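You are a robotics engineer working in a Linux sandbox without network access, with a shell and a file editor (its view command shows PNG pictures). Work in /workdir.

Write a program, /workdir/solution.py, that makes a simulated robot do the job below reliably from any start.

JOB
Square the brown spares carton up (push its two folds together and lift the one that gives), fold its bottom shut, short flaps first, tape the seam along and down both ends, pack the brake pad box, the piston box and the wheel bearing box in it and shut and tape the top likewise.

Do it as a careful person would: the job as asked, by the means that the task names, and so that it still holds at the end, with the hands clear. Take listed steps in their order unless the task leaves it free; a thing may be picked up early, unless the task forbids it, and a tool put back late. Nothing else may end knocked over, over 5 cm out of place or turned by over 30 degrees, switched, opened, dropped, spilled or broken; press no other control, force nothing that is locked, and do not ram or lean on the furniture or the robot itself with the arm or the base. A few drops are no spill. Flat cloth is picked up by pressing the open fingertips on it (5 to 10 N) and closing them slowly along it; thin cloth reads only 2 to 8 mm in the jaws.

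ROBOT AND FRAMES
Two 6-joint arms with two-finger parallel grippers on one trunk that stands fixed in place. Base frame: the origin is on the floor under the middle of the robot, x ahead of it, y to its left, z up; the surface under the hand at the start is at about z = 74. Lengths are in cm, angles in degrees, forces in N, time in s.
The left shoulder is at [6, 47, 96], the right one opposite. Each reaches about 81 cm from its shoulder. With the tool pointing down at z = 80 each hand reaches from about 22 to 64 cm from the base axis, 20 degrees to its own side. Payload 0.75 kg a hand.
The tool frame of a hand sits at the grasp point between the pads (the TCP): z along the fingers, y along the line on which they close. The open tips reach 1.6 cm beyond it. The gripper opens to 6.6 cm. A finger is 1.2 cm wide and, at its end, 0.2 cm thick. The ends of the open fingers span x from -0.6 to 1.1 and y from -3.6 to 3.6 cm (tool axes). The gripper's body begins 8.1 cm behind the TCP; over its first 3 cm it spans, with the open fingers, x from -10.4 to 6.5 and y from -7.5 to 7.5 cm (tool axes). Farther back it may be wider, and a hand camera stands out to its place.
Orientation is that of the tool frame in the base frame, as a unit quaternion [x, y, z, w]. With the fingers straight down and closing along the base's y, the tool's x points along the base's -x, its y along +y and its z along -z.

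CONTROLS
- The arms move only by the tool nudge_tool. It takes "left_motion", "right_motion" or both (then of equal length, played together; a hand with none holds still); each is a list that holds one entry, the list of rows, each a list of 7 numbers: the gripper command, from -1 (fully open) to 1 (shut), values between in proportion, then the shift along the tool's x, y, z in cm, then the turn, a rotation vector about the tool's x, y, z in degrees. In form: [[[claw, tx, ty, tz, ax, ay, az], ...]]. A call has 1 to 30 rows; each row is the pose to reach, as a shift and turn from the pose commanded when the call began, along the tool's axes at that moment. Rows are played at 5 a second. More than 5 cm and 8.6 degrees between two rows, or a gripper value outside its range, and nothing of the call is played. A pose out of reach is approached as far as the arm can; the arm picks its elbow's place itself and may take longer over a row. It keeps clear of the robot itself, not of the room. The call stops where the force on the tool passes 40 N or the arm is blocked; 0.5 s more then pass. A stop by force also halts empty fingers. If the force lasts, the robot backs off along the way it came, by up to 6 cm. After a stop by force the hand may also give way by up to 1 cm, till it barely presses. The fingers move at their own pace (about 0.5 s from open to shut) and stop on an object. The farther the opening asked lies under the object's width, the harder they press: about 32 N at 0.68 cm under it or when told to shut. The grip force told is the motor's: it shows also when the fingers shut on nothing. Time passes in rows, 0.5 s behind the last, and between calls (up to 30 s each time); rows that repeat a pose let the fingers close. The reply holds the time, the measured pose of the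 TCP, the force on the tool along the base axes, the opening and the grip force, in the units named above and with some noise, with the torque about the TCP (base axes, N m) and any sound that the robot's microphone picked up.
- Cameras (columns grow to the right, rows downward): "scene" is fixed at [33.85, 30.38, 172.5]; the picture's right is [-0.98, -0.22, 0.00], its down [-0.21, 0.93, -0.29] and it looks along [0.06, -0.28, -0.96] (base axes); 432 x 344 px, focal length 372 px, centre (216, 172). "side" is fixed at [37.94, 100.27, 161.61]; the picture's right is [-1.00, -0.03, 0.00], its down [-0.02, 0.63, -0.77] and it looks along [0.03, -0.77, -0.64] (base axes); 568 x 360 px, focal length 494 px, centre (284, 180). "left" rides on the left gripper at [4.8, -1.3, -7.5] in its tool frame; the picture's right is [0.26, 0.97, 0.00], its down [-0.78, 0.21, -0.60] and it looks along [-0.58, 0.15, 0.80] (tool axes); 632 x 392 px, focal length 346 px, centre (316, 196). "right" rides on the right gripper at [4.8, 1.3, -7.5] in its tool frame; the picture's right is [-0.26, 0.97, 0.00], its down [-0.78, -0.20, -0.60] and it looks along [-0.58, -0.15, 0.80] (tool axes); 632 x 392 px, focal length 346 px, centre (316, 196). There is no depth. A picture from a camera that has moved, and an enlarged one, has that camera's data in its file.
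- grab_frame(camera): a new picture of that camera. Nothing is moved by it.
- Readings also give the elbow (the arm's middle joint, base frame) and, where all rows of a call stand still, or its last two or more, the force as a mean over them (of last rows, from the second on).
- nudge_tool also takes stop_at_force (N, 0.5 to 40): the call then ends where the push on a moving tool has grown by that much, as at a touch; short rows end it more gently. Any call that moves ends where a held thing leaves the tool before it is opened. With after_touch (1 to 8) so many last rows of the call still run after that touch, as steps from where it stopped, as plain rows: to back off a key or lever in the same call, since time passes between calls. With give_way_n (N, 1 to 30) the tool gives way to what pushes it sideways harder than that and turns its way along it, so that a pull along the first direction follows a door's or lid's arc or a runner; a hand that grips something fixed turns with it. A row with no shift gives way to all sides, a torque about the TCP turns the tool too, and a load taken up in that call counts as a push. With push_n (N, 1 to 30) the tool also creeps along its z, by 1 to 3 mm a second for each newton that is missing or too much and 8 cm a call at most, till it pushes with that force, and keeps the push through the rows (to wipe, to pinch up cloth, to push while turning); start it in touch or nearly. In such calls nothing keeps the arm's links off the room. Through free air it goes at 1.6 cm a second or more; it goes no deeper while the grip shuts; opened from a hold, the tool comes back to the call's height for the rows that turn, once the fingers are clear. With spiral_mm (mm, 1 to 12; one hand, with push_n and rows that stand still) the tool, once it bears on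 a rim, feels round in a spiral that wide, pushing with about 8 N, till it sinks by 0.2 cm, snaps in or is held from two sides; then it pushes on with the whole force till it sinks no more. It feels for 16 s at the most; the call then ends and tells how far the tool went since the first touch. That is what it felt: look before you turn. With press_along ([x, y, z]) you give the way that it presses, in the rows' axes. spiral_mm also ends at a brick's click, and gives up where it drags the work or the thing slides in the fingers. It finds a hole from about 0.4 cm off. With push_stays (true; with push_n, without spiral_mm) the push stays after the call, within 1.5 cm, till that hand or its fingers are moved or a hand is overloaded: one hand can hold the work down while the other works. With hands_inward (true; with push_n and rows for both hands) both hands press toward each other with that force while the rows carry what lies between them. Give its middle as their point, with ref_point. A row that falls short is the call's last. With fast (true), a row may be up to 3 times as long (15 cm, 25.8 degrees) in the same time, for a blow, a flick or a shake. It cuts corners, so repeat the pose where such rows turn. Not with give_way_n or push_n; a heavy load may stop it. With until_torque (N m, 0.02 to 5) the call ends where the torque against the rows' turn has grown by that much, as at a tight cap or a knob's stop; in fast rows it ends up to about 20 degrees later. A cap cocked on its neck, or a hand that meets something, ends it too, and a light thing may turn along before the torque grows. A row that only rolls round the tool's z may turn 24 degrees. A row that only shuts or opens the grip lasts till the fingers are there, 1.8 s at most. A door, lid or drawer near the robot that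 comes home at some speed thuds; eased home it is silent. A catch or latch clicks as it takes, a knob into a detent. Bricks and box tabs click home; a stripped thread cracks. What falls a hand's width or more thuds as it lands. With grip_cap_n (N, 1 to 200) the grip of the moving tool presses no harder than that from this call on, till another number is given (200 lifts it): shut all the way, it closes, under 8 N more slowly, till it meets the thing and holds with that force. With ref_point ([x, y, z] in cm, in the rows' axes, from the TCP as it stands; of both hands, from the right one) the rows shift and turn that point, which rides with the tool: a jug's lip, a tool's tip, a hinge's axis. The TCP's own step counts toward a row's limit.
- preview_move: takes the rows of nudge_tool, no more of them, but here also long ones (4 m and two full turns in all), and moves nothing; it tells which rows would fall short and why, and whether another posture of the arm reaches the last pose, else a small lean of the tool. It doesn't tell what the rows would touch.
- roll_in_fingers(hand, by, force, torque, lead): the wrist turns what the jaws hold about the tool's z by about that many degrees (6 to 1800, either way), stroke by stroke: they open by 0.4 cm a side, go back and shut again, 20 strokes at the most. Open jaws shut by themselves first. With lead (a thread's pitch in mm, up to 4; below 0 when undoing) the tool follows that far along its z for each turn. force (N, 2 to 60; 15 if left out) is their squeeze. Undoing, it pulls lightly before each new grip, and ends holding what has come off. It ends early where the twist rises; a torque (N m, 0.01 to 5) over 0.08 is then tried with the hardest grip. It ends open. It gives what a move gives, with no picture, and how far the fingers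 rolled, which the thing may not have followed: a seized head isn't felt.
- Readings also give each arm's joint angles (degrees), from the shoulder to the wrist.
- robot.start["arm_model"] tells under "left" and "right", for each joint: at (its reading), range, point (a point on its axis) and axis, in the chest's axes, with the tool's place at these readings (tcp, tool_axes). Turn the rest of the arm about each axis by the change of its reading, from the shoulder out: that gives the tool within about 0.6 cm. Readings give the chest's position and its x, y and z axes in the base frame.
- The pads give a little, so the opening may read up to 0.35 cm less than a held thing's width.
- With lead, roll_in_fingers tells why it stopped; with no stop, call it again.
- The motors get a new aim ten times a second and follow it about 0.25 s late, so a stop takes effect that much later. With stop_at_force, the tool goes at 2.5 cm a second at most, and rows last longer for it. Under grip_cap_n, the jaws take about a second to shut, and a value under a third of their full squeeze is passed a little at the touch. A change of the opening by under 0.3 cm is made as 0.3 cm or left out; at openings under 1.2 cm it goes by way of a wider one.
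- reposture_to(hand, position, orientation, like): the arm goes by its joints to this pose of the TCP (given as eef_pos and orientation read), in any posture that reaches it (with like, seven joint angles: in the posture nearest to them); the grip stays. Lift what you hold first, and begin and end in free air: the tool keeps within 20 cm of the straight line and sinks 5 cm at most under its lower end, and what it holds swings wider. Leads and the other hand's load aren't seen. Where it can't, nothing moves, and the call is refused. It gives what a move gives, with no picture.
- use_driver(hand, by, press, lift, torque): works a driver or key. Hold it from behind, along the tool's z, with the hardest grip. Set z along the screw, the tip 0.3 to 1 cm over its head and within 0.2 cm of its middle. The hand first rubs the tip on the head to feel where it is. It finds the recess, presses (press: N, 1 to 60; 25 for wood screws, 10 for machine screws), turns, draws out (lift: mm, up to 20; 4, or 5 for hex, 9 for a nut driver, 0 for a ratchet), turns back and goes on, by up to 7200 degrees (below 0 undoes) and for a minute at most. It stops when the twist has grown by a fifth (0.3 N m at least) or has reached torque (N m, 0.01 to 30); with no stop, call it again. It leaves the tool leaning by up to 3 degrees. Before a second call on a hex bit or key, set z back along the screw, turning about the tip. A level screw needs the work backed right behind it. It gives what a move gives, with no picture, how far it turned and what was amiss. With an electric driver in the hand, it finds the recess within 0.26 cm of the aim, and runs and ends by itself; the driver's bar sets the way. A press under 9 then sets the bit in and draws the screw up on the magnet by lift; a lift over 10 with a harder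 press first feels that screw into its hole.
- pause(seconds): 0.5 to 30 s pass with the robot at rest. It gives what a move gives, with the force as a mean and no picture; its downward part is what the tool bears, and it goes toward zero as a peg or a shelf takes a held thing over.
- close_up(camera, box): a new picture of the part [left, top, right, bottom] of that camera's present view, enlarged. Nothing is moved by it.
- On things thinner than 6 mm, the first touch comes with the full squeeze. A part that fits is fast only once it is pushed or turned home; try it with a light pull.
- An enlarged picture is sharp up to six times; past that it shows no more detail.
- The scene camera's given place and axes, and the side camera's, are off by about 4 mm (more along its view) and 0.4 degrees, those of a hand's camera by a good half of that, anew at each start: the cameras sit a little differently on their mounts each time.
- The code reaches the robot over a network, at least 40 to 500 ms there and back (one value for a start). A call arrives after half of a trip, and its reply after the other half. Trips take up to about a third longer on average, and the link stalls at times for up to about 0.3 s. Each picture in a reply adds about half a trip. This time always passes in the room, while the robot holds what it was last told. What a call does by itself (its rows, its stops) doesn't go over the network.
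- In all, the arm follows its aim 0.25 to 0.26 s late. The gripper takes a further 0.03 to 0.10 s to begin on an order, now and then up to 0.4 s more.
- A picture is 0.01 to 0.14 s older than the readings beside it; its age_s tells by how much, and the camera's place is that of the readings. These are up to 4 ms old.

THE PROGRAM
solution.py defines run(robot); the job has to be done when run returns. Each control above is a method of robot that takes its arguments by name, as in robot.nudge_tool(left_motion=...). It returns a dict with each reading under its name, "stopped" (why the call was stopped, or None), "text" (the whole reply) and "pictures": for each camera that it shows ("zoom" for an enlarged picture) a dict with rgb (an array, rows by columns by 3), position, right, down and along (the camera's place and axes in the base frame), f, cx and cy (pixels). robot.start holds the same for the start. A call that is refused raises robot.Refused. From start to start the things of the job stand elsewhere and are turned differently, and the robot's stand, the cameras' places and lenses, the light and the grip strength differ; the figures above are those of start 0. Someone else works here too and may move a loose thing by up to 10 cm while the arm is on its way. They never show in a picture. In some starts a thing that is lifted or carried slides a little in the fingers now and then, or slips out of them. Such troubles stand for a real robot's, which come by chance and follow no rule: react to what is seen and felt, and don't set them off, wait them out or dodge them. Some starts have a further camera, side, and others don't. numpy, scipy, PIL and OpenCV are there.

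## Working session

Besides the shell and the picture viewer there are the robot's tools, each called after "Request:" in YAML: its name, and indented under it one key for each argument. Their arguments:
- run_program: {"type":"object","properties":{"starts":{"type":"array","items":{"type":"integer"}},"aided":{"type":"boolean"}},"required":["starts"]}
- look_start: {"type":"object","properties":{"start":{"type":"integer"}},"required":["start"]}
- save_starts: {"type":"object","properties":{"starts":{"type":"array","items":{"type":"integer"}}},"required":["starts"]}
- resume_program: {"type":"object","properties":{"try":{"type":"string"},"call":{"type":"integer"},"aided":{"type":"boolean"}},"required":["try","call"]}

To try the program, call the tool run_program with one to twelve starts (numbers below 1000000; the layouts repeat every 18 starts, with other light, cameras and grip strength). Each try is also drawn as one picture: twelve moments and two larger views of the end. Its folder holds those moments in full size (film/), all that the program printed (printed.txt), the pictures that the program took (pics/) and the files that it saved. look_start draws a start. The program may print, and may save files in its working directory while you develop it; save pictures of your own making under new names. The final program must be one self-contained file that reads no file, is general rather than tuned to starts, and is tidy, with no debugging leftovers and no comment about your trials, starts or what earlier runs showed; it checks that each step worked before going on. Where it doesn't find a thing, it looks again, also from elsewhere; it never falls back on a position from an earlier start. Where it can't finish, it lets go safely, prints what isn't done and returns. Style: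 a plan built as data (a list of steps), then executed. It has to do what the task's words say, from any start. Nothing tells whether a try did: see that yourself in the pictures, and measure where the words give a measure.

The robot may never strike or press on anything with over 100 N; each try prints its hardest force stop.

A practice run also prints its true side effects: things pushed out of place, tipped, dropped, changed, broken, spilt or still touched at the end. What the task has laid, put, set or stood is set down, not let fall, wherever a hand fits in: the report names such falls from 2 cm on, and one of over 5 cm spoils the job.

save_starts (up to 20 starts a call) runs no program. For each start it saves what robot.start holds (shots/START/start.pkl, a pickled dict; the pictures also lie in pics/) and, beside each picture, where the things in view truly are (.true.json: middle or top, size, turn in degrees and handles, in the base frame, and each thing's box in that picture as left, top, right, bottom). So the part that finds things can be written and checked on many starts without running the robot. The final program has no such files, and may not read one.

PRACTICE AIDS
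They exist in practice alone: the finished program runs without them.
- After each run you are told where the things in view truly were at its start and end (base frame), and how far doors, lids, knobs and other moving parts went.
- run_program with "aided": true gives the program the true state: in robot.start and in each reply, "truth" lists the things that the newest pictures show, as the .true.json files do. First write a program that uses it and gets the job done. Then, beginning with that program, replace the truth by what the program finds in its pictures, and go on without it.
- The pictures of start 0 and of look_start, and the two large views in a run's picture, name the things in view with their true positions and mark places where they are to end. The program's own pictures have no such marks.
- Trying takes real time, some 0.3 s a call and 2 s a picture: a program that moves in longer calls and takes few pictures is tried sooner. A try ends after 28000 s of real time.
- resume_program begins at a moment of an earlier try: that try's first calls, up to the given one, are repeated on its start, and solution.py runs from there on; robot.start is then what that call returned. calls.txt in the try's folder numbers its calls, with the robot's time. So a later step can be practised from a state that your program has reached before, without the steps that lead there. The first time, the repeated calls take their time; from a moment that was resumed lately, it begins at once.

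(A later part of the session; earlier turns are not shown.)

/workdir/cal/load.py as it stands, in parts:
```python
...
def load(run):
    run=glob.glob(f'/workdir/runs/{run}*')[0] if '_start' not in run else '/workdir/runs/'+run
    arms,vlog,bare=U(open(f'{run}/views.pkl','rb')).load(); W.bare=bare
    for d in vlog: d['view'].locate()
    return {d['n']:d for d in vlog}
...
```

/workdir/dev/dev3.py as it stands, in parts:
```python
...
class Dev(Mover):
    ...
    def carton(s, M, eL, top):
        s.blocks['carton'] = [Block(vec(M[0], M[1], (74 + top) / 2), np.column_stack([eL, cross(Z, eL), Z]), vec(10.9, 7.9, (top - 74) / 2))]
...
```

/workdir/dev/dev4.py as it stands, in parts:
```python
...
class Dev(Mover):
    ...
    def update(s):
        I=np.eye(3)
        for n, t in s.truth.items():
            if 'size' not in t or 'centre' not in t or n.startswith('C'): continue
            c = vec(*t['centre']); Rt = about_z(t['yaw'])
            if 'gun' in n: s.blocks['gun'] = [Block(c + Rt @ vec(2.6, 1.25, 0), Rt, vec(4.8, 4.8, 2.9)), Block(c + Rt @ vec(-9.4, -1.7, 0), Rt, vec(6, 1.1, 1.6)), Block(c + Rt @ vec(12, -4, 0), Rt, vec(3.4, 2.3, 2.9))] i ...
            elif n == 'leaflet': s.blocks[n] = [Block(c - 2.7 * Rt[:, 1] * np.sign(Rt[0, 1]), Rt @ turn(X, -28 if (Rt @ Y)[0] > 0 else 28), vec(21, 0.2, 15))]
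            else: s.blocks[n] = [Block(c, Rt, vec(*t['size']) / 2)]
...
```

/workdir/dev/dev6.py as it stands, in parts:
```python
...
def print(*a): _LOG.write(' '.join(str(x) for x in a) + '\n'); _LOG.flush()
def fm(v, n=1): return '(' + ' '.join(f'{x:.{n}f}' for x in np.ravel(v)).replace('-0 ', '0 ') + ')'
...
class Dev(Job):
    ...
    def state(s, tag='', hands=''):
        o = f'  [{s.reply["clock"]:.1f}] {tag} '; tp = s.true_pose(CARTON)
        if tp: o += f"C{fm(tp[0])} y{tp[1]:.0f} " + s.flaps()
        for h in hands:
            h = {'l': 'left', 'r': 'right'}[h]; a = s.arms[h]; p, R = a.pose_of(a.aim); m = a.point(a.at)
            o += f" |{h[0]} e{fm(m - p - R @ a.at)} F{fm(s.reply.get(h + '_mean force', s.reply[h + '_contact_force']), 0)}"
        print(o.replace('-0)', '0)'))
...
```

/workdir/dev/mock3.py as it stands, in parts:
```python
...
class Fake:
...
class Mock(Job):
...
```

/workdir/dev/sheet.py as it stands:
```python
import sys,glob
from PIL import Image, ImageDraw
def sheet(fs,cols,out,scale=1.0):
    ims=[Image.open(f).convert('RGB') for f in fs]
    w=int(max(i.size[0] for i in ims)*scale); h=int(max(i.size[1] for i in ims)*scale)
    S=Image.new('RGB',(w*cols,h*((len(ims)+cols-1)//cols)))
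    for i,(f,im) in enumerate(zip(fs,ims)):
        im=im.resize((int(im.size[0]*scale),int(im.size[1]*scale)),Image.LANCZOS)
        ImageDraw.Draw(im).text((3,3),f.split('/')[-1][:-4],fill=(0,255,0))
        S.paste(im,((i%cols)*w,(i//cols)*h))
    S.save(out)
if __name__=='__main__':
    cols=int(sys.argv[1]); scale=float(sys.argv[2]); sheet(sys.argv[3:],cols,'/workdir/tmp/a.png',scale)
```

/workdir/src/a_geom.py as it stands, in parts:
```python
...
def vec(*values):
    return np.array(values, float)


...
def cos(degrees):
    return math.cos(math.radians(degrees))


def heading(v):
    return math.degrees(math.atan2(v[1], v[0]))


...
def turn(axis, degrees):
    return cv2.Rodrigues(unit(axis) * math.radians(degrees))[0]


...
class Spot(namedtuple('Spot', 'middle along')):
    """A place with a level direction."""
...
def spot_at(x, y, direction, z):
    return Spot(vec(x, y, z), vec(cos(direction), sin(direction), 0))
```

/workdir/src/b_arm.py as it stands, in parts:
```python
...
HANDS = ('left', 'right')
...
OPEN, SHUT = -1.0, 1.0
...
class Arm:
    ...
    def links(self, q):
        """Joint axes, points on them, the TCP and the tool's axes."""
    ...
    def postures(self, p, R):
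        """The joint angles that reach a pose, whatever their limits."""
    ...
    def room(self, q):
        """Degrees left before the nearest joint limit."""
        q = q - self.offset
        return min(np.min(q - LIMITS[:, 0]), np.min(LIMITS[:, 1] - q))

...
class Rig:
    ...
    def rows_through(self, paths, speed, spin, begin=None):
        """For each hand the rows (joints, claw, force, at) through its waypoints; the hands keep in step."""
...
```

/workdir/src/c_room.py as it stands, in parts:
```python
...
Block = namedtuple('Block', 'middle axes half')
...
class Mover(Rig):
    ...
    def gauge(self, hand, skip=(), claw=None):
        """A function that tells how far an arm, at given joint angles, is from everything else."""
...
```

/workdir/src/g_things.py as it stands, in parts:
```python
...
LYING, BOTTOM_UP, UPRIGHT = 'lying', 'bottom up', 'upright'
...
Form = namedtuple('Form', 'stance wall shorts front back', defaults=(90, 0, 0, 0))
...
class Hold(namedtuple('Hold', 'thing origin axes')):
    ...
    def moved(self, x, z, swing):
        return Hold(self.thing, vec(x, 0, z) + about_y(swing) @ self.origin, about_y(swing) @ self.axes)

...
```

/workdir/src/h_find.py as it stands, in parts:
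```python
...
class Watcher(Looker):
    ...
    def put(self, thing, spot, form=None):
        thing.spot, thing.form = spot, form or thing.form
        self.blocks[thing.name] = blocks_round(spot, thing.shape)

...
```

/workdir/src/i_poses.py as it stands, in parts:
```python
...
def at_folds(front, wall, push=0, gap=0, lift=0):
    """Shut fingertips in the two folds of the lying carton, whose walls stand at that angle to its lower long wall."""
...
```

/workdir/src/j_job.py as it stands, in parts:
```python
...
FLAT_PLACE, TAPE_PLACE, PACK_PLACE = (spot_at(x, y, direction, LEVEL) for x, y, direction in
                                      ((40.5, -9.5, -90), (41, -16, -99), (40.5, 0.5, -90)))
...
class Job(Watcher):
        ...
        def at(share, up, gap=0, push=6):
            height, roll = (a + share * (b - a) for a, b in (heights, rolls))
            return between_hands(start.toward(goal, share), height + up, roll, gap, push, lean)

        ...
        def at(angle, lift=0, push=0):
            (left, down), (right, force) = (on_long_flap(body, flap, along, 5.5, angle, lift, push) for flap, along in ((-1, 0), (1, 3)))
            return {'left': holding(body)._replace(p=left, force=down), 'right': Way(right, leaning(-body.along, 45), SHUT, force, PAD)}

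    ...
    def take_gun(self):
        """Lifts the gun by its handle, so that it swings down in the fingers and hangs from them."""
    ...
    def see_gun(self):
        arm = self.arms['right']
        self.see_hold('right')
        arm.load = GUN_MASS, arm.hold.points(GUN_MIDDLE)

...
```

View /workdir/tmp/a.png

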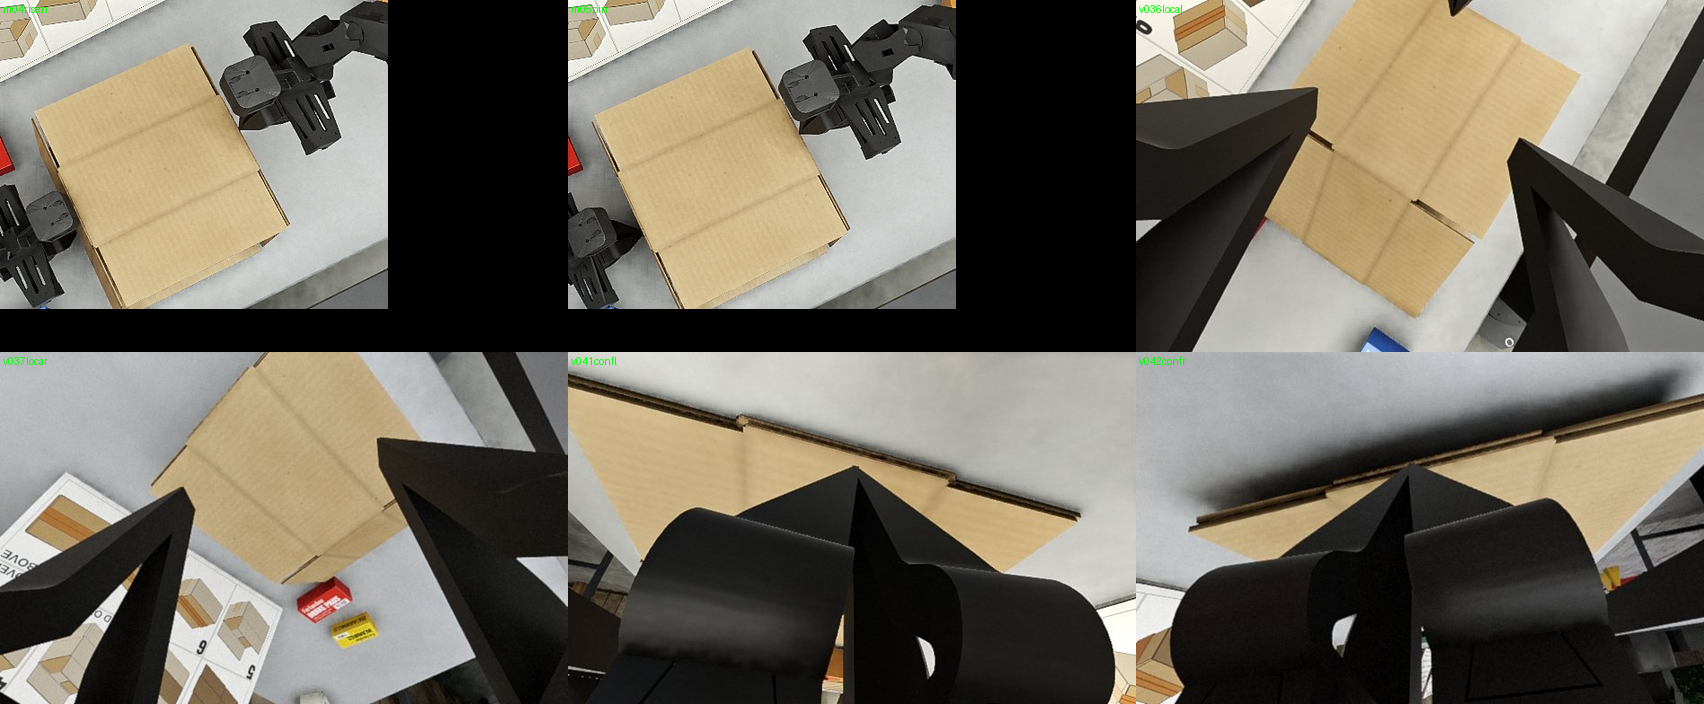

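```bash
cd /workdir && python3 dev/sheet.py 2 1.0 runs/102_start2/film/09_276s.png; sed -n 129,146p runs/102_start2/calls.txt | cut -c1-100; cat runs/102_start2/printed.txt | tail -5 | cut -c1-600
```

```text
129 253.6 s nudge_tool
130 255.1 s nudge_tool
131 257.9 s nudge_tool
132 258.0 s grab_frame
133 258.2 s close_up
134 260.5 s nudge_tool
135 260.6 s close_up
136 263.8 s nudge_tool
137 263.9 s close_up
138 269.5 s nudge_tool
139 269.6 s close_up
140 271.4 s nudge_tool
141 271.5 s close_up
142 276.0 s nudge_tool
143 277.0 s nudge_tool
144 283.6 s nudge_tool
145 289.5 s nudge_tool
146 290.3 s nudge_tool
reached step 2 of 13
```

View /workdir/tmp/a.png

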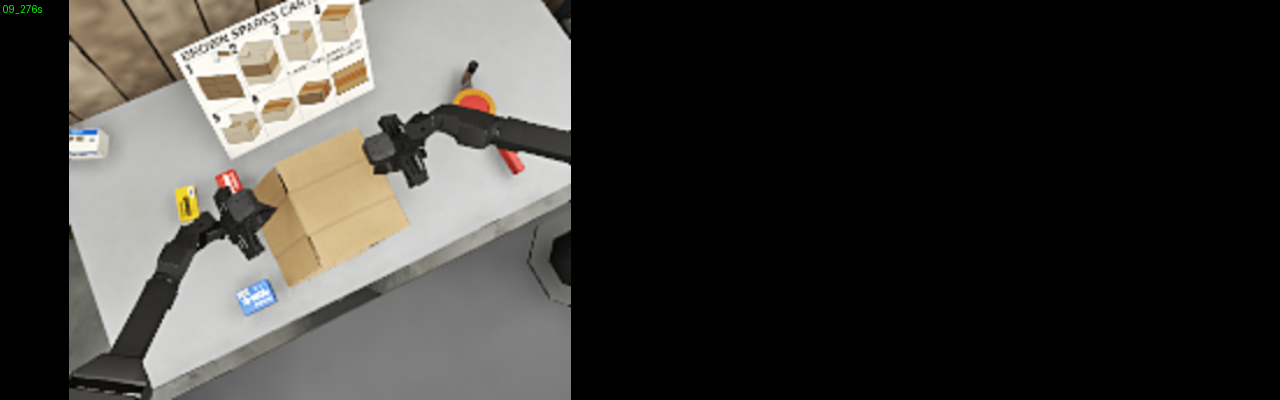

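```bash
cd /workdir && cat dev/m4.py dev/m4.sh dev/park.py; cat dev/mock*.py | head -60
```

```text
# offline: whole plan on the 18 layouts from truth (generic leaflet)
exec(open('/workdir/dev/mock3.py').read())
for k in map(int,sys.argv[1:]):
    T={}
    for f in glob.glob(f'/workdir/shots/{k}/pics/*.true.json'):
        j=json.load(open(f)); j=j if isinstance(j,list) else j.get('things',j)
        for t in j: T[t['name']]=t
    b=Mock(Fake(k)); b.quiet=True; del b.blocks['unknown']; b.blocks['leaflet']=[Block(vec(72,-11.6,87.3),turn(Y,28),vec(0.4,21,15))]
    c=T.get('brown spares carton'); sp=spot_at(*c['centre'][:2],c['yaw'],74) if c else spot_at(36,-10,-90,74)
    b.put(b.carton,Spot(sp.at(7.5),sp.along)); b.put(b.gun,spot_at(*{6:(35,-65.2),8:(30,-55.2),14:(30,-55.2)}.get(k,(35,-45.2)),0,74))
    for n in BOXES: b.put(b.things[n],spot_at(*T[n]['centre'][:2],T[n]['yaw'],74))
    for t in b.things.values(): t.fresh=True
    b.bare[18:,:110]=True; t=time.time(); print(k); ok=play(b); print('  ',ok,round(time.time()-t))
cd /workdir; python3 dev/m4.py 0 1 2 3 4 5 6 7 8 > tmp/o1.txt 2>&1 & python3 dev/m4.py 9 10 11 12 13 14 15 16 17 > tmp/o2.txt 2>&1; wait; cat tmp/o1.txt tmp/o2.txt | sed 's/ box//; s/     park//; s/ left / /; s/ pad//; s/wheel //' | tr '\n' ' ' | sed 's/\(True\|False\) \([0-9]*\)/\1 \2\n/g' | cut -c1-330
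# offline: parking on saved states.  park.py RUN...
exec(open('/workdir/dev/mock3.py').read())
import types; m=types.ModuleType('<run_path>'); m.__dict__.update(globals()); sys.modules['<run_path>']=m
def state(run,i=2):
    h=pickle.load(open(f'/workdir/runs/{run}/state.pkl','rb')); b=Mock(Fake(0)); fresh=b.things
    d=pickle.loads(h[sorted(h)[i]]); b.__dict__.update(d); b.quiet=True
    return b
if __name__=='__main__':
  from PIL import Image
  ims=[]
  for run in sys.argv[1:]:
    b=state(run); print(run,[(n[:5],fm([*t.spot.middle[:2],heading(t.spot.along)])) for n,t in b.things.items()])
    K=4; im=np.repeat(np.repeat(np.uint8(b.bare)*120+60,K,0),K,1); im=np.dstack([im]*3)
    def draw(blocks,col):
        for h in hulls_of(blocks): cv2.polylines(im,[cv2.convexHull(np.int32((h[:,1::-1]-GRID[0,0,1::-1]+.5)*K))],True,col,1)
    for n,bl in b.blocks.items():
        if n not in('table','platform'): draw(bl,(255,255,0))
    draw(WORK_PLACE,(255,0,0))
    try: b.clear_work_place()
    except Trouble as e: print('  TROUBLE',e)
    for n in BOXES: draw(b.blocks[n],(0,255,0))
    ims.append(im[::-1,::-1])
  while len(ims)%2: ims.append(ims[0]*0)
  Image.fromarray(np.vstack([np.hstack(ims[i:i+2]) for i in range(0,len(ims),2)])).save('/workdir/tmp/a.png')
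import pickle,time
for f in ('a_geom','b_arm','c_room','e_poses'): exec(open(f'/workdir/src/{f}.py').read())
np.set_printoptions(precision=1, suppress=True, linewidth=160)
def fm(v, n=0): return '(' + ' '.join(f'{x:.{n}f}' for x in np.ravel(v)) + ')'
class Fake:
    def __init__(s,k): s.start=pickle.load(open(f'/workdir/shots/{k}/start.pkl','rb'))
class Watcher(Mover):
    level=74.0; rows=0
    def play(s,rows,**o):
        s.rows+=max(map(len,rows.values()))
        for h,st in rows.items():
            a=s.arms[h]; g=s.gauge(h,('carton','table','gun' if h=='right' else '')+(HANDS if len(rows)>1 else ())); Q=np.array([a.aim]+[x[0] for x in st])
            c=min(g(q) for q in Q); j=np.abs(np.diff(Q,axis=0)).max(); d=max(np.linalg.norm(a.links(q)[1][3]-a.shoulder) for q in Q); rm=min(map(a.room,Q))
            if c<0.5 or j>14 or d>58.5 or rm<6: print(f'   {sys._getframe(2).f_code.co_name}:{sys._getframe(2).f_lineno} {h} clear {c:.1f} jump {j:.0f} reach {d:.1f} room {rm:.0f}',fm(Q[0]),fm(Q[-1]))
            a.aim,a.claw,a.force,a.at=st[-1]; a.read=a.aim-a.offset
    def find_grip(s):
        s.grip=Grip(-1.2*vec(-cos(PIVOT),0,sin(PIVOT)),PIVOT); s.arms['right'].load=s.grip.load; s.arms['right'].held=s.grip.balls
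    def mark(s,t): pass
    def cb(s,top): s.blocks['carton']=[Block(s.carton.at(up=top/2),s.carton.axes,vec(10.9,7.9,top/2))]
import sys
exec(compile(open('/workdir/src/f_job.py').read(),'f_job','exec'))
import pickle,time,glob,sys
for f in sorted(glob.glob('/workdir/src/[a-y]_*.py')): exec(compile(open(f).read(),f.split('/')[-1],'exec'))
np.set_printoptions(precision=1, suppress=True, linewidth=160)
def fm(v, n=0): return '(' + ' '.join(f'{x:.{n}f}' for x in np.ravel(v)) + ')'
class Fake:
    Refused=KeyError
    def __init__(s,k): s.start=pickle.load(open(f'/workdir/shots/{k}/start.pkl','rb'))
def mock(Base):
  class M(Base):
    rows=0
    def play(s,rows,**o):
        s.rows+=max(map(len,rows.values()))
        for h,st in rows.items():
            a=s.arms[h]; g=s.gauge(h,('carton','table','gun' if h=='right' else '')+(HANDS if len(rows)>1 else ())); Q=np.array([a.aim]+[x[0] for x in st])
            c=min(g(q) for q in Q); j=np.abs(np.diff(Q,axis=0)).max(); d=max(np.linalg.norm(a.links(q)[1][3]-a.shoulder) for q in Q); rm=min(map(a.room,Q))
            if c<0.5 or j>14 or d>58.5 or rm<6: print(f'   {sys._getframe(2).f_code.co_name}:{sys._getframe(2).f_lineno} {h} clear {c:.1f} jump {j:.0f} reach {d:.1f} room {rm:.0f}',fm(Q[0]),fm(Q[-1]))
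            a.aim,a.claw,a.force,a.at=st[-1]; a.read=a.aim-a.offset
    def snap(s,h): print('snap',h,fm(s.arms[h].aim),fm(s.arms[h].point(s.lens[h][0])),s.rows); return True
  return M
import pickle,time,glob,sys,json
for f in sorted(glob.glob('/workdir/src/[a-y]_*.py')): exec(compile(open(f).read(),f.split('/')[-1],'exec'))
np.set_printoptions(precision=1, suppress=True, linewidth=160)
def fm(v, n=0): return '(' + ' '.join(f'{x:.{n}f}' for x in np.ravel(v)) + ')'
class Fake:
    Refused=KeyError
    def __init__(s,k): s.start=pickle.load(open(f'/workdir/shots/{k}/start.pkl','rb'))
class Mock(Job):
    rows=0; quiet=False
    def __init__(s,r): super().__init__(r); s.swept=[]
    def play(s,rows,**o):
        s.rows+=max(map(len,rows.values())); f=sys._getframe(1); n=[]
        while f: n.append(f'{f.f_code.co_name}:{f.f_lineno}') if f.f_code.co_filename.startswith('j_') and f.f_code.co_name!='both' else 0; f=f.f_back
        for h,st in rows.items():
            a=s.arms[h]; skip=('carton','table')+((GUN,) if h=='right' and 'gun' in str(n) else ())+(HANDS if len(rows)>1 else ())+(tuple(BOXES) if any(w in str(n) for w in('pick','release','grasp')) else ())
            g=s.gauge(h,skip); Q=np.array([a.aim]+[x[0] for x in st])
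            c=min(g(q) for q in Q); j=np.abs(np.diff(Q,axis=0)).max(); d=max(np.linalg.norm(a.links(q)[1][3]-a.shoulder) for q in Q); rm=min(map(a.room,Q))
            if not s.quiet and (c<0.3 or j>16 or d>59.3 or rm<5): print(f'   {n[:2]} {h} clear {c:.1f} jump {j:.0f} reach {d:.1f} room {rm:.0f}',fm(Q[0]),fm(Q[-1]))
            if sys._getframe(1).f_code.co_name!='glide' and not any(w in str(n) for w in('pack','aside','gun')): s.swept+=[np.c_[balls_of(a,x[0],x[1])] for x in st]
            a.aim,a.claw,a.force,a.at=st[-1]; a.read=a.aim-a.offset
```

```bash
cd /workdir && sed -n '/== 2/,/== 3/p' runs/102_start7/log.txt | cut -c1-170 | head -24; echo; sed -n '/== 7/,/== 10/p' runs/102_start7/log.txt | cut -c1-170 | grep -v 'ok carton'; echo; sed -n '/== 2/,/== 3/p' runs/102_start8/log.txt | cut -c1-150 | head -30
```

```text
== 2 [122.7] square the carton up
  [132] v20 confirm piston 0/23167 err(0.44 -0.04 0.88)
  [146] v21 hold piston (-0.3 -0.0 -0.1 -2.3) mis 0.019 w 5.3 err(-0.5 0.2 0.2)
  [158] v22 ok piston  (62.0 10.1 -30.6) err(0.51 -0.12 0.37) mis 0.000 firm 118
  [164] v23 confirm brake  1/21715 err(0.30 -0.03 -0.16)
   >> 171.1 ['stopped in row 4 (left hand)=the held thing left the tool; the commanded pose is now the measured one', 'STOPPED stopped in row 4 (left hand): the held thin
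Trouble at "square the carton up": a move ended early: stopped in row 4 (left hand): the held thing left the tool; the commanded pose is now the measured one
  [176] v24 ok carton (2 0 0 0) (46.3 -17.6 -102.3) err(0.27 -0.15 0.75) mis 0.000 firm 947 next (12 0 0 0) -1247 W(2) b(0 0 0 0) t(0 0 0 0)
  [184] v26 ok brake   (37.7 9.6 139.2) err(-0.12 0.17 2.23) mis 0.001 firm 14
  [201] v27 confirm brake  412/20102 err(-0.12 0.17 2.23)
  [216] v28 hold brake  (0.4 -0.1 -1.8 -4.4) mis 0.169 w 5.3 err(-0.1 -0.2 -0.2)
  [228] v29 ok brake   (64.2 -27.7 60.5) err(0.41 -0.09 0.45) mis 0.000 firm 136
  [234] v30 confirm carton 23/94052 err(0.27 -0.15 0.75)
  [248] v31 ok carton (2 0 0 0) (42.5 -10.7 -94.1) err(0.30 -0.00 0.87) mis 0.003 firm 786 next (12 0 0 0) -1061 W(2) b(0 0 0 0) t(0 0 0 0)
Trouble at "square the carton up": the left arm has no room at [44.  9. 78.]
  [258] v33 ok carton (2 0 0 0) (42.5 -10.7 -94.3) err(0.39 -0.01 0.66) mis 0.006 firm 1644 next (12 0 0 0) -2803 W(2) b(0 0 0 0) t(0 0 0 0)
  [272] v35 confirm carton 334/94235 err(0.39 -0.01 0.66)
  [280.1] push  C(42.1 -10.6 74.7) y-95 W(2) b(0 0 0 0) t(0 0 0 0) |l e(0.6 0.2 0.2) F(-2 22 5) |r e(0.2 0.0 0.2) F(-6 -18 4)
  [283.7] give  C(42.2 -10.6 75.2) y-94 W(7) b(0 0 0 0) t(0 0 0 0) |l e(0.6 0.2 0.2) F(3 18 4) |r e(0.3 -0.0 0.2) F(3 -15 -4)
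  [287.6] mid  C(42.2 -9.8 78.1) y-94 W(29) b(0 0 0 0) t(0 0 0 0) |l e(0.3 0.0 0.2) F(7 7 -3) |r e(0.3 -0.3 0.3) F(-1 -9 -2)
  [294.2] risen  C(42.5 -3.6 82.2) y-94 W(88) b(0 0 0 0) t(0 0 0 0) |l e(0.2 0.1 0.2) F(0 2 4) |r e(0.6 -0.5 0.5) F(-6 -7 7)
  [296.7] pin  C(42.6 -3.2 82.2) y-94 W(92) b(0 0 0 0) t(0 0 0 0) |l e(0.1 -0.1 0.3) F(-1 3 6) |r e(0.4 -0.3 0.4) F(-3 -3 14)
  [302.4] past  C(42.4 -5.9 88.8) y-94 W(134) b(0 0 0 0) t(0 0 0 0) |l e(0.2 0.3 -0.2) F(1 2 -3) |r e(0.4 -0.3 0.3) F(-1 -2 13)
  [323] v37 ok carton (80 0 0 0) (42.8 -4.6 -94.2) err(0.34 -0.14 -0.20) mis 0.006 firm 1808 next (68 0 0 0) -4566 W(80) b(0 0 0 0) t(0 0 0 0)

== 7 [885.4] pack the brake pad box
  [899] v81 ok brake   (64.2 -27.7 60.3) err(0.39 -0.07 0.28) mis 0.000 firm 133
  [907] v82 confirm brake  0/14529 err(0.39 -0.07 0.28)
  [929] v83 hold brake  (-0.1 -0.2 0.3 1.8) mis 0.023 w 4.88 err(-0.3 -0.3 -0.3)
== 8 [948.9] pack the piston box
  [962] v88 ok piston  (62.1 10.1 -31.2) err(0.56 -0.14 -0.23) mis 0.000 firm 129
  [968] v89 confirm piston 0/19006 err(0.56 -0.14 -0.23)
  [986] v90 hold piston (0.3 -0.2 -2.6 0.5) mis 0.108 w 5.3 err(-0.1 0.2 0.1)
== 9 [1005.2] pack the wheel bearing box
  [1015] v95 ok wheel   (60.2 22.6 39.8) err(0.52 -0.14 -0.15) mis 0.000 firm 102
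  [1023] v96 confirm wheel  0/8857 err(-3.68 -4.54 -0.15)
  [1040] v97 hold wheel  (-0.6 0.4 -11.1 -1.6) mis 0.006 w 4.6 err(4.3 -0.4 -2.3)
   >> 1044.3 ['stopped in row 14 (left hand)=the force on the tool passed its limit at 44 N (the readings are from after the stop); the commanded pose is now the measured
Trouble at "pack the wheel bearing box": a move ended early: stopped in row 14 (left hand): the force on the tool passed its limit at 44 N (the readings are from after th
  [1055] v98 hold wheel  (-4.9 -0.7 -25.5 13.7) mis 0.042 w 4.56 err(-0.5 -0.2 0.3)
  [1091] v102 confirm carton 641/193594 err(0.51 0.08 -0.40)
  [1128] v107 ok wheel   (60.6 22.3 39.9) err(0.47 -0.11 -0.12) mis 0.000 firm 109
  [1137] v108 confirm wheel  0/15166 err(0.47 -0.11 -0.12)
  [1155] v109 hold wheel  (-0.1 -0.1 1.0 1.0) mis 0.004 w 4.6 err(-0.4 -0.2 0.0)
== 10 [1175.8] fold its top shut

== 2 [106.1] square the carton up
  [115] v20 confirm piston 186/23963 err(-0.29 0.04 0.76)
  [126] v21 hold piston (-0.3 0.2 1.1 0.9) mis 0.013 w 5.3 err(0.2 0.2 0.0)
  [136] v22 ok piston  (35.8 32.0 -2.4) err(-0.38 0.19 -1.37) mis 0.000 firm 84
  [146] v23 confirm wheel  107/18978 err(-0.23 0.16 1.21)
  [165] v24 hold wheel  (-0.1 0.0 -0.0 3.0) mis 0.006 w 4.58 err(0.1 -0.3 -0.0)
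  [175] v25 ok wheel   (52.0 18.0 -61.2) err(-0.33 0.13 -0.18) mis 0.000 firm 126
  [182] v26 confirm brake  0/19649 err(-0.33 0.09 -1.50)
  [195] v27 hold brake  (-0.1 0.1 -0.1 1.3) mis 0.020 w 4.93 err(0.1 -0.3 0.1)
  [205] v28 ok brake   (62.3 18.1 -58.9) err(-0.27 0.02 0.08) mis 0.007 firm 84
  [210] v29 confirm carton 18/93139 err(-0.38 0.08 -0.14)
  [226] v31 ok carton (2 0 0 0) (42.3 -11.1 -100.8) err(-0.36 0.17 -0.82) mis 0.018 firm 1839 next (12 0 0 0) -2822 W(2) b(0 0 0 0) t(0 0 0 0)
  [232] v32 confirm carton 148/90974 err(-0.36 0.17 -0.82)
  [247] v34 ok carton (2 0 0 0) (41.9 -10.6 -97.9) err(-0.31 0.15 0.05) mis 0.104 firm 1479 next (12 0 0 0) -2462 W(2) b(0 0 0 0) t(0 0 0 0)
  [253] v35 confirm carton 96/91630 err(-0.31 0.15 0.05)
  [268] v37 ok carton (2 0 0 0) (41.8 -10.4 -97.2) err(-0.32 0.12 -0.19) mis 0.023 firm 1613 next (12 0 0 0) -2369 W(2) b(0 0 0 0) t(0 0 0 0)
  [276] v38 confirm carton 302/91622 err(-0.32 0.12 -0.19)
Trouble at "square the carton up": the carton could not be brought to its place
  [292] v40 ok carton (2 0 0 0) (41.7 -10.4 -97.1) err(-0.37 0.15 -0.06) mis 0.018 firm 1577 next (12 0 0 0) -2415 W(2) b(0 0 0 0) t(0 0 0 0)
  [299] v41 confirm carton 227/91204 err(-0.37 0.15 -0.06)
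  [314] v43 ok carton (2 0 0 0) (41.6 -10.2 -96.6) err(-0.34 0.21 0.37) mis 0.022 firm 1438 next (12 0 0 0) -2278 W(2) b(0 0 0 0) t(0 0 0 0)
  [320] v44 confirm carton 381/91359 err(-0.34 0.21 0.37)
  [335] v46 ok carton (2 0 0 0) (41.6 -10.2 -96.9) err(-0.37 0.18 0.13) mis 0.018 firm 1511 next (12 0 0 0) -2331 W(2) b(0 0 0 0) t(0 0 0 0)
  [343] v47 confirm carton 280/91215 err(-0.37 0.18 0.13)
  [357] v49 ok carton (2 0 0 0) (41.5 -10.2 -96.8) err(-0.40 0.18 0.20) mis 0.021 firm 1509 next (12 0 0 0) -2294 W(2) b(0 0 0 0) t(0 0 0 0)
  [364] v50 confirm carton 252/92066 err(-0.40 0.18 0.20)
Trouble at "square the carton up": the carton could not be brought to its place
  [379] v52 ok carton (2 0 0 0) (41.5 -10.1 -96.5) err(-0.36 0.14 -0.47) mis 0.020 firm 1490 next (12 0 0 0) -2345 W(2) b(0 0 0 0) t(0 0 0 0)
  [385] v53 confirm carton 336/92468 err(-0.36 0.14 -0.47)
  [400] v55 ok carton (2 0 0 0) (41.5 -10.1 -96.1) err(-0.33 0.19 -0.09) mis 0.020 firm 1457 next (12 0 0 0) -2290 W(2) b(0 0 0 0) t(0 0 0 0)
```

```bash
cd /workdir && python3 dev/sheet.py 3 0.8 runs/102_start7/v09[5-8]*.jpg runs/102_start7/v10[89]*.jpg runs/102_start7/v02[368]*.jpg; tail -22 dev/mock3.py
```

```text
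    def width(s,h): return s.w
    def see_hold(s,h):
        a=s.arms[h]
        if a.hold.thing is s.gun:
            lean=math.degrees(math.acos(-a.pose[1][2,2]))
            if a.hold.pivot<103: a.hold=a.hold.moved(0,0,lean+64-a.hold.pivot)
        return 0,0,0
    def mark(s,t): pass
    def tape_shows(s):
        v=s.end_views(); s.locate(s.carton); return len(v)==2
    def check_tape(s): pass
    def rule_out(s,v,**a): return True
    def lies_in_carton(s,box): s.locate(s.carton); return box.name not in s.blocks
    def set_down(s,h,spot): print('     park',s.arms[h].hold.thing.name,h,fm(s.arms[h].hold.thing.spot.middle[:2]),'->',fm(spot.middle[:2]),round(heading(spot.along))); super().set_down(h,spot)
def play(b,first=2):
    for step in PLAN[first:]:
        t=time.time(); r=b.rows
        try: step.action(b)
        except Trouble as e:
            import traceback; print('TROUBLE',step.words,e,[f'{x.name}:{x.lineno}' for x in traceback.extract_tb(e.__traceback__) if x.filename.startswith('j_')]); return False
        if not b.quiet: print(f'{step.words}: rows {b.rows-r} cpu {time.time()-t:.1f}')
    return True
```

View /workdir/tmp/a.png

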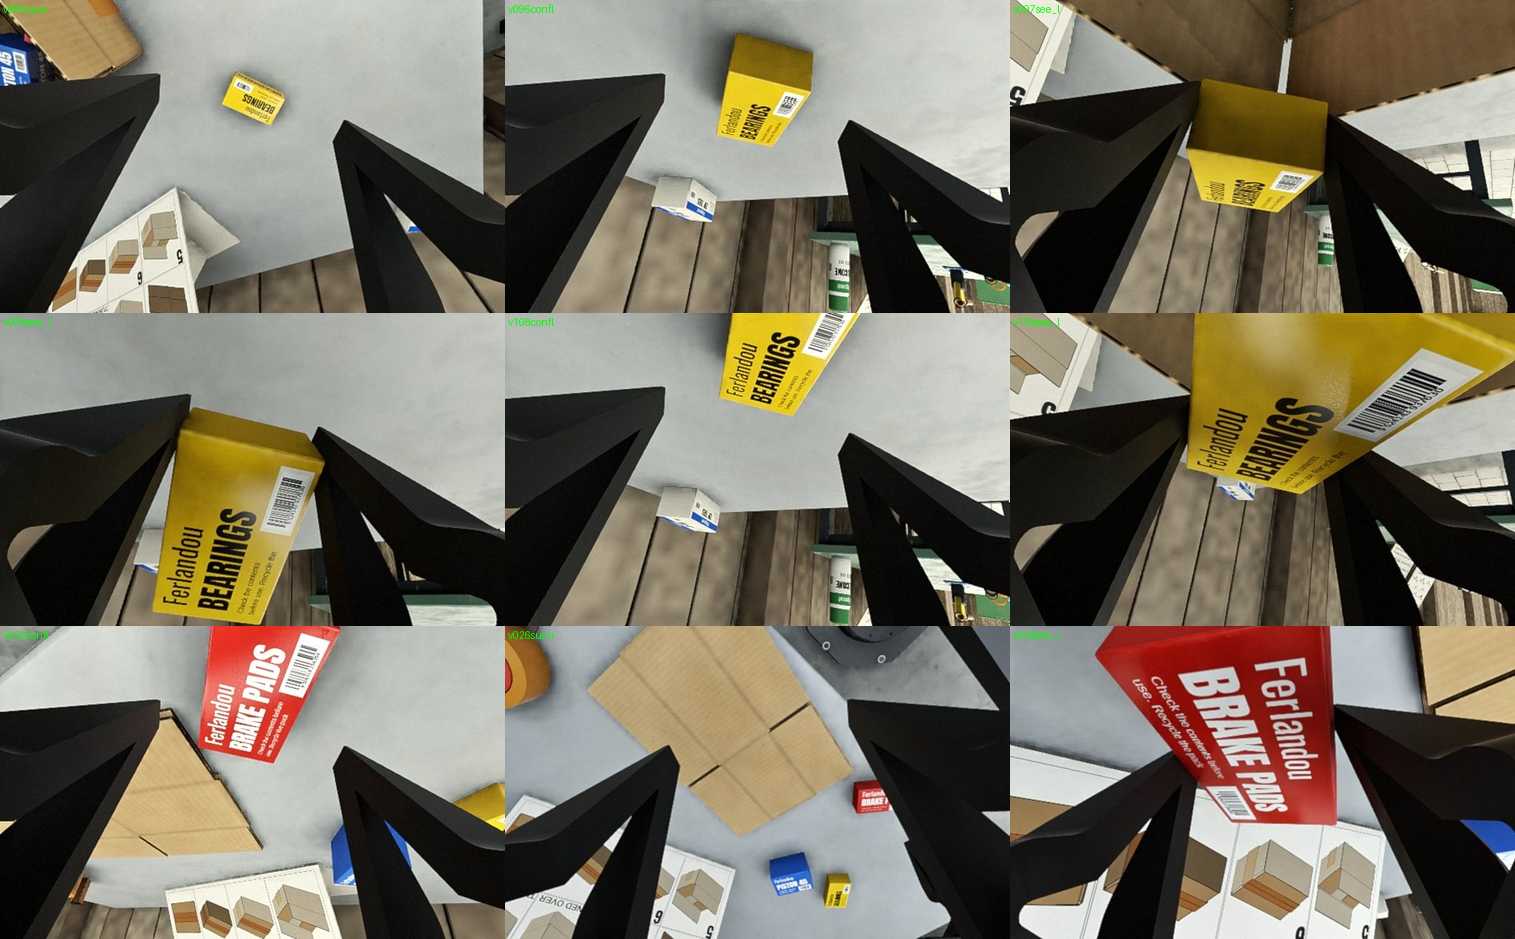

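```bash
cd /workdir && sed -n '/== 2/,$p' runs/102_start9/log.txt | cut -c1-130 | head -20; time python3 dev/park.py 102_start9 102_start7 102_start2 102_start8; sed -n 20,30p dev/mock3.py | cut -c1-250
```

```text
== 2 [111.5] square the carton up
  [120] v20 confirm wheel  9/18777 err(-0.19 0.02 -0.39)
  [138] v21 hold wheel  (-0.2 -0.0 0.1 1.6) mis 0.001 w 4.56 err(-0.1 -0.1 -0.1)
  [149] v22 ok wheel   (52.0 18.2 -60.1) err(-0.06 -0.09 -0.14) mis 0.000 firm 135
  [157] v23 confirm brake  0/21937 err(-0.20 0.06 -0.39)
  [179] v24 hold brake  (-0.3 0.1 -1.2 1.4) mis 0.002 w 4.89 err(-0.1 -0.3 0.1)
  [189] v25 ok brake   (30.0 18.3 -90.2) err(-0.17 -0.08 -0.20) mis 0.004 firm 140
Trouble at "square the carton up": there is no way to set the piston box aside
  [229] v27 ok carton (2 0 0 0) (42.5 -20.4 -69.6) err(-0.14 -0.14 0.35) mis 0.006 firm 2317 next (12 0 0 0) -3887 W(2) b(0 0 0 0)
  [232] v28 ok piston  (57.4 0.1 80.2) err(0.05 0.25 -2.81) mis 0.002 firm 65
Trouble at "square the carton up": there is no way to set the piston box aside
  [259] v30 ok carton (2 0 0 0) (42.4 -20.4 -69.7) err(-0.16 -0.10 0.30) mis 0.004 firm 2537 next (12 0 0 0) -3810 W(2) b(0 0 0 0)
  [262] v31 ok piston  (57.1 -0.1 81.5) err(-0.21 -0.01 -1.48) mis 0.001 firm 69
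Trouble at "square the carton up": there is no way to set the piston box aside
GAVE UP
real 366 clock 285.4
102_start9 [('carto', '(42 -20 -70)'), ('tape ', '(35 -65 -0)'), ('brake', '(30 6 48)'), ('pisto', '(57 -0 82)'), ('wheel', '(44 7 29)')]
     park wheel bearing box left (44 7) -> (52 18) -60
     park brake pad box left (30 6) -> (30 18) -90
  TROUBLE there is no way to set the piston box aside
102_start7 [('carto', '(46 -18 -103)'), ('tape ', '(45 -50 0)'), ('brake', '(38 9 137)'), ('pisto', '(57 10 20)'), ('wheel', '(60 23 40)')]
     park piston box left (57 10) -> (62 10) -30
     park brake pad box left (38 9) -> (40 32) 0
102_start2 [('carto', '(34 -14 -85)'), ('tape ', '(36 -50 -0)'), ('brake', '(53 10 41)'), ('pisto', '(37 22 89)'), ('wheel', '(58 27 -11)')]
     park piston box left (37 22) -> (30 20) -90
     park brake pad box left (53 10) -> (56 16) 0
102_start8 [('carto', '(46 -17 -123)'), ('tape ', '(35 -55 -0)'), ('brake', '(58 7 149)'), ('pisto', '(35 24 69)'), ('wheel', '(37 10 73)')]
     park piston box left (35 24) -> (36 32) 0
     park wheel bearing box left (37 10) -> (52 18) -60
     park brake pad box left (58 7) -> (62 18) -60
            a.aim,a.claw,a.force,a.at=st[-1]; a.read=a.aim-a.offset
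    def snap(s,h): return True
    def match(s,thing,views): thing.fresh=True; return True
    def confirm(s,thing,*h): thing.fresh=False; s.w=2.1 if thing is s.gun else thing.form[1]
    def width(s,h): return s.w
    def see_hold(s,h):
        a=s.arms[h]
        if a.hold.thing is s.gun:
            lean=math.degrees(math.acos(-a.pose[1][2,2]))
            if a.hold.pivot<103: a.hold=a.hold.moved(0,0,lean+64-a.hold.pivot)
        return 0,0,0
real	0m27.258s
user	0m27.312s
sys	0m2.123s
```

View /workdir/tmp/a.png

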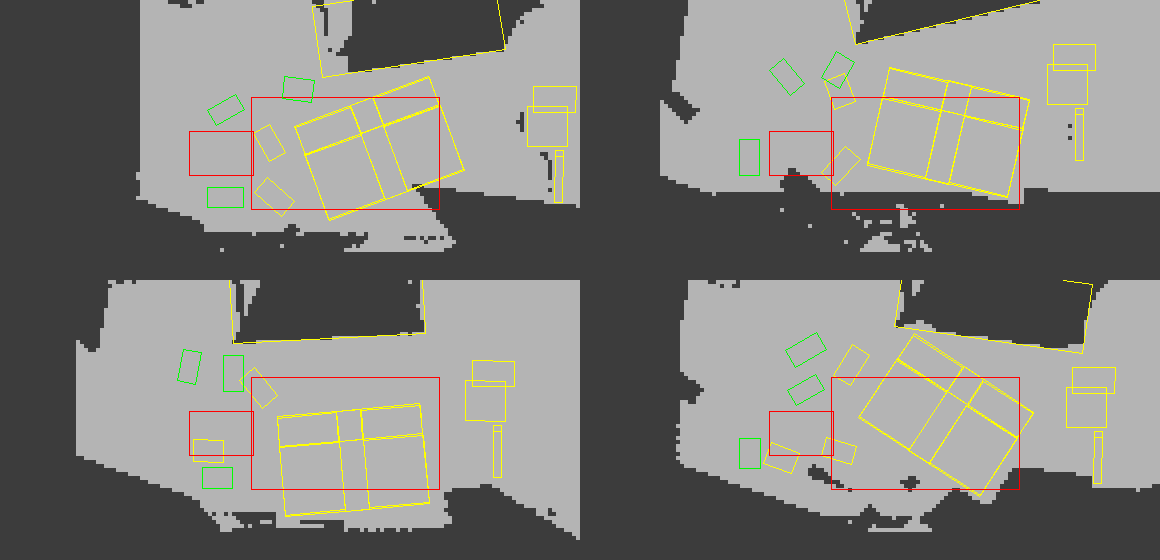

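```bash
cd /workdir && cat > dev/m5.py <<'E'
# offline: margins of tape and squaring moves against carton offsets and pivot
exec(open('/workdir/dev/mock3.py').read())
import traceback
class M(Mock):
    piv=105
    def see_hold(s,h):
        a=s.arms[h]
        if not getattr(s,'fixed',0): a.hold=a.hold.moved(0,0,s.piv-a.hold.pivot)
        return 0,0,0
    def play(s,rows,**o):
        for h,st in rows.items():
            a=s.arms[h]
            if sys._getframe(1).f_code.co_name!='glide':
                s.d[h]=max(s.d[h],max(np.linalg.norm(a.links(x[0])[1][3]-a.shoulder) for x in st)); s.rm[h]=min(s.rm[h],min(a.room(x[0]) for x in st))
            a.aim,a.claw,a.force,a.at=st[-1]; a.read=a.aim-a.offset
def fresh(form,spot):
    b=M(Fake(0)); b.quiet=True; del b.blocks['unknown']; b.blocks['leaflet']=[Block(vec(72,-11.6,87.3),turn(Y,28),vec(0.4,21,15))]
    b.put(b.carton,spot,form); b.put(b.gun,spot_at(35,-50,0,74)); b.d=dict.fromkeys(HANDS,0); b.rm=dict.fromkeys(HANDS,99)
    for t in b.things.values(): t.fresh=True
    return b
def attempt(b,*fs):
    try:
        for f in fs: f()
        return ' '.join(f'{h[0]}{b.d[h]:.1f}/{b.rm[h]:.0f}' for h in HANDS)
    except Trouble as e: return str(e)[4:]+str([f'{x.name}:{x.lineno}' for x in traceback.extract_tb(e.__traceback__) if x.filename.startswith('j_')][:1])
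def off(p,dx,dy,da): return spot_at(p.middle[0]+dx,p.middle[1]+dy,heading(p.along)+da,74)
if __name__=='__main__':
  if 't' in sys.argv[1]:
    for st in (BOTTOM_UP,UPRIGHT):
      for piv,o in [(p,(0,0,0)) for p in (98,103,108,113,118)]+[(105,o) for o in ((2,0,0),(-2,0,0),(0,2,0),(0,-2,0),(0,0,5),(0,0,-5))]:
        b=fresh(Form(st,90,85,28,28),off(TAPE_PLACE,*o)); b.piv=piv
        def tg():
            b.piv=105; b.take_gun(); b.piv=piv; b.see_gun(); b.d=dict.fromkeys(HANDS,0)|{'left':b.d['left']}
        print(st,piv,o,attempt(b,b.shut_flaps,tg,b.start_strip,b.end_strip,b.return_gun))
  if 's' in sys.argv[1]:
    for o in ((0,0,0),(2,0,0),(-2,0,0),(0,2,0),(0,-2,0),(0,0,5),(0,0,-5),(2,-1.2,-4)):
        b=fresh(Form(LYING,2),off(FLAT_PLACE,*o)); b.clear_work_place=lambda:0
        print('square',o,attempt(b,b.square))
E
python3 dev/m5.py t > tmp/o1.txt & python3 dev/m5.py s; wait; cat tmp/o1.txt
```

```text
square (0, 0, 0) l45.5/26 r44.4/40
square (2, 0, 0) l47.0/24 r45.9/38
square (-2, 0, 0) l44.0/27 r42.8/42
square (0, 2, 0) l44.2/26 r45.5/39
square (0, -2, 0) l46.8/25 r43.3/40
square (0, 0, 5) l43.8/23 r45.3/37
square (0, 0, -5) l47.4/23 r43.5/42
square (2, -1.2, -4) l49.3/21 r44.6/40
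bottom up 98 (0, 0, 0) right arm cannot reach [43. -4. 87.]['start_strip:287']
bottom up 103 (0, 0, 0) l58.3/13 r59.7/11
bottom up 108 (0, 0, 0) l58.3/13 r58.8/20
bottom up 113 (0, 0, 0) l58.3/13 r57.9/26
bottom up 118 (0, 0, 0) l58.3/13 r56.9/31
bottom up 105 (2, 0, 0) right arm cannot reach [45. -4. 87.]['start_strip:287']
bottom up 105 (-2, 0, 0) l57.6/15 r58.3/23
bottom up 105 (0, 2, 0) right arm cannot reach [43. -2. 87.]['start_strip:287']
bottom up 105 (0, -2, 0) l60.1/4 r58.0/25
bottom up 105 (0, 0, 5) l59.4/8 r58.7/20
bottom up 105 (0, 0, -5) l57.2/16 r59.9/9
upright 98 (0, 0, 0) l57.9/7 r56.9/32
upright 103 (0, 0, 0) l57.9/7 r56.0/36
upright 108 (0, 0, 0) l57.9/7 r55.1/40
upright 113 (0, 0, 0) l57.9/7 r54.2/36
upright 118 (0, 0, 0) l57.9/7 r53.3/32
upright 105 (2, 0, 0) l58.6/4 r56.8/32
upright 105 (-2, 0, 0) l57.3/9 r54.5/38
upright 105 (0, 2, 0) l56.1/12 r57.0/31
upright 105 (0, -2, 0) left arm has no room at [ 32. -17.  91.]['shut_flaps:205']
upright 105 (0, 0, 5) l59.1/3 r55.0/41
upright 105 (0, 0, -5) l56.9/10 r56.2/35
```

```bash
cd /workdir && cat > tmp/t1.py <<'E'
__name__='x'
exec(open('/workdir/dev/m5.py').read())
import types; m=types.ModuleType('<run_path>'); m.__dict__.update(globals()); sys.modules['<run_path>']=m
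h=pickle.load(open('/workdir/runs/102_start7/state.pkl','rb')); k=min(h,key=lambda x:abs(x-248))
b=Mock(Fake(0)); b.__dict__.update(pickle.loads(h[k])); print(k)
spot, wall = b.carton.spot,2; front=Spot(spot.at(-7.5*cos(wall)),spot.along)
ways=[at_folds(front,2,0,g,l)['left'] for g,l in ((2,4),(1.3,.5),(.6,.1),(.4,0))]+[at_folds(front,a,0)['left'] for a in (10,30,60,88)]
arm=b.arms['left']; f=ways[0]
for q in arm.postures(f.p-f.R@f.at,f.R):
    try: path=np.array([q]+[r[0] for r in b.rows_through({'left':ways},2,6,q)['left']])
    except NoRoom as e: print(e); continue
    print(fm(q),min(map(arm.room,path)),np.abs(np.diff(path,axis=0)).max(),{n:round(min(map(b.gauge('left',[m for m in b.blocks if m!=n]+list(HANDS),SHUT),path)),2) for n in b.blocks}); print(path[:,3:].T)
E
python3 tmp/t1.py; cat > tmp/t2.py <<'E'
__name__='x'
exec(open('/workdir/dev/m5.py').read())
P=spot_at(*map(float,sys.argv[1:4]),74); print(sys.argv[1:])
for st in (BOTTOM_UP,UPRIGHT):
    r=[]
    for piv,o in [(105,o) for o in ((0,0,0),(1,1,-3),(-1,-1,3),(1,-1,3),(-1,1,-3))]+[(114,(-1,0,0))]:
        b=fresh(Form(st,90,85,28,28),off(P,*o)); b.piv=105
        def tg(): b.take_gun(); b.piv=piv; b.see_gun(); b.d['right']=0
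        r.append(attempt(b,b.shut_flaps,tg,b.start_strip,b.end_strip,b.return_gun))
    print(st[:3],' | '.join(r))
E
python3 tmp/t2.py 40 -16 -99 > tmp/o1.txt & python3 tmp/t2.py 39.5 -15.7 -100 > tmp/o2.txt ; wait; cat tmp/o1.txt tmp/o2.txt; nproc
```

```text
257.7
(37 39 86 29 45 -76) 24.330435494766377 6.965683955099848 {'table': np.float64(-0.09), 'platform': np.float64(17.34), 'leaflet': np.float64(19.33), 'carton': np.float64(0.23), 'tape gun': np.float64(45.8), 'wheel bearing box': np.float64(8.89), 'piston box': np.float64(6.49), 'brake pad box': np.float64(33.08)}
[[  28.9   28.9   29.8   30.7   30.5   30.4   30.1   34.3   40.9   47.7   54.    60.2]
 [  45.4   45.4   43.6   42.    41.9   41.9   42.    40.9   39.8   39.3   39.4   39.9]
 [ -76.5  -76.5  -77.4  -78.4  -77.5  -77.3  -76.6  -80.9  -87.6  -94.6 -101.1 -107.5]]
(37 39 86 -151 -45 104) 24.330435494766377 6.965683955099877 {'table': np.float64(-0.09), 'platform': np.float64(17.34), 'leaflet': np.float64(19.33), 'carton': np.float64(0.23), 'tape gun': np.float64(45.8), 'wheel bearing box': np.float64(8.89), 'piston box': np.float64(6.49), 'brake pad box': np.float64(33.08)}
[[-151.1 -151.1 -150.2 -149.3 -149.5 -149.6 -149.9 -145.7 -139.1 -132.3 -126.  -119.8]
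 [ -45.4  -45.4  -43.6  -42.   -41.9  -41.9  -42.   -40.9  -39.8  -39.3  -39.4  -39.9]
 [ 103.5  103.5  102.6  101.6  102.5  102.7  103.4   99.1   92.4   85.4   78.9   72.5]]
['40', '-16', '-99']
bot l57.9/14 r58.8/19 | l56.7/18 r60.3/3 | l59.3/9 r57.3/29 | l59.9/6 r58.3/23 | l56.0/19 r59.3/15 | l57.6/15 r56.7/32
upr l57.6/8 r55.1/40 | l56.4/11 r56.7/33 | l59.0/3 r53.5/43 | left arm has no room at [ 32. -16.  91.]['shut_flaps:205'] | l55.7/13 r55.6/33 | l57.3/9 r53.0/32
['39.5', '-15.7', '-100']
bot l57.3/16 r58.8/19 | l56.1/19 r60.3/2 | l58.6/12 r57.4/29 | l59.2/9 r58.4/22 | l55.4/21 r59.4/15 | l57.0/17 r56.9/32
upr l57.0/10 r55.1/37 | l55.7/13 r56.7/32 | l58.3/5 r53.5/41 | l58.9/3 r54.6/43 | l55.1/14 r55.7/31 | l56.7/10 r53.1/30
2
```

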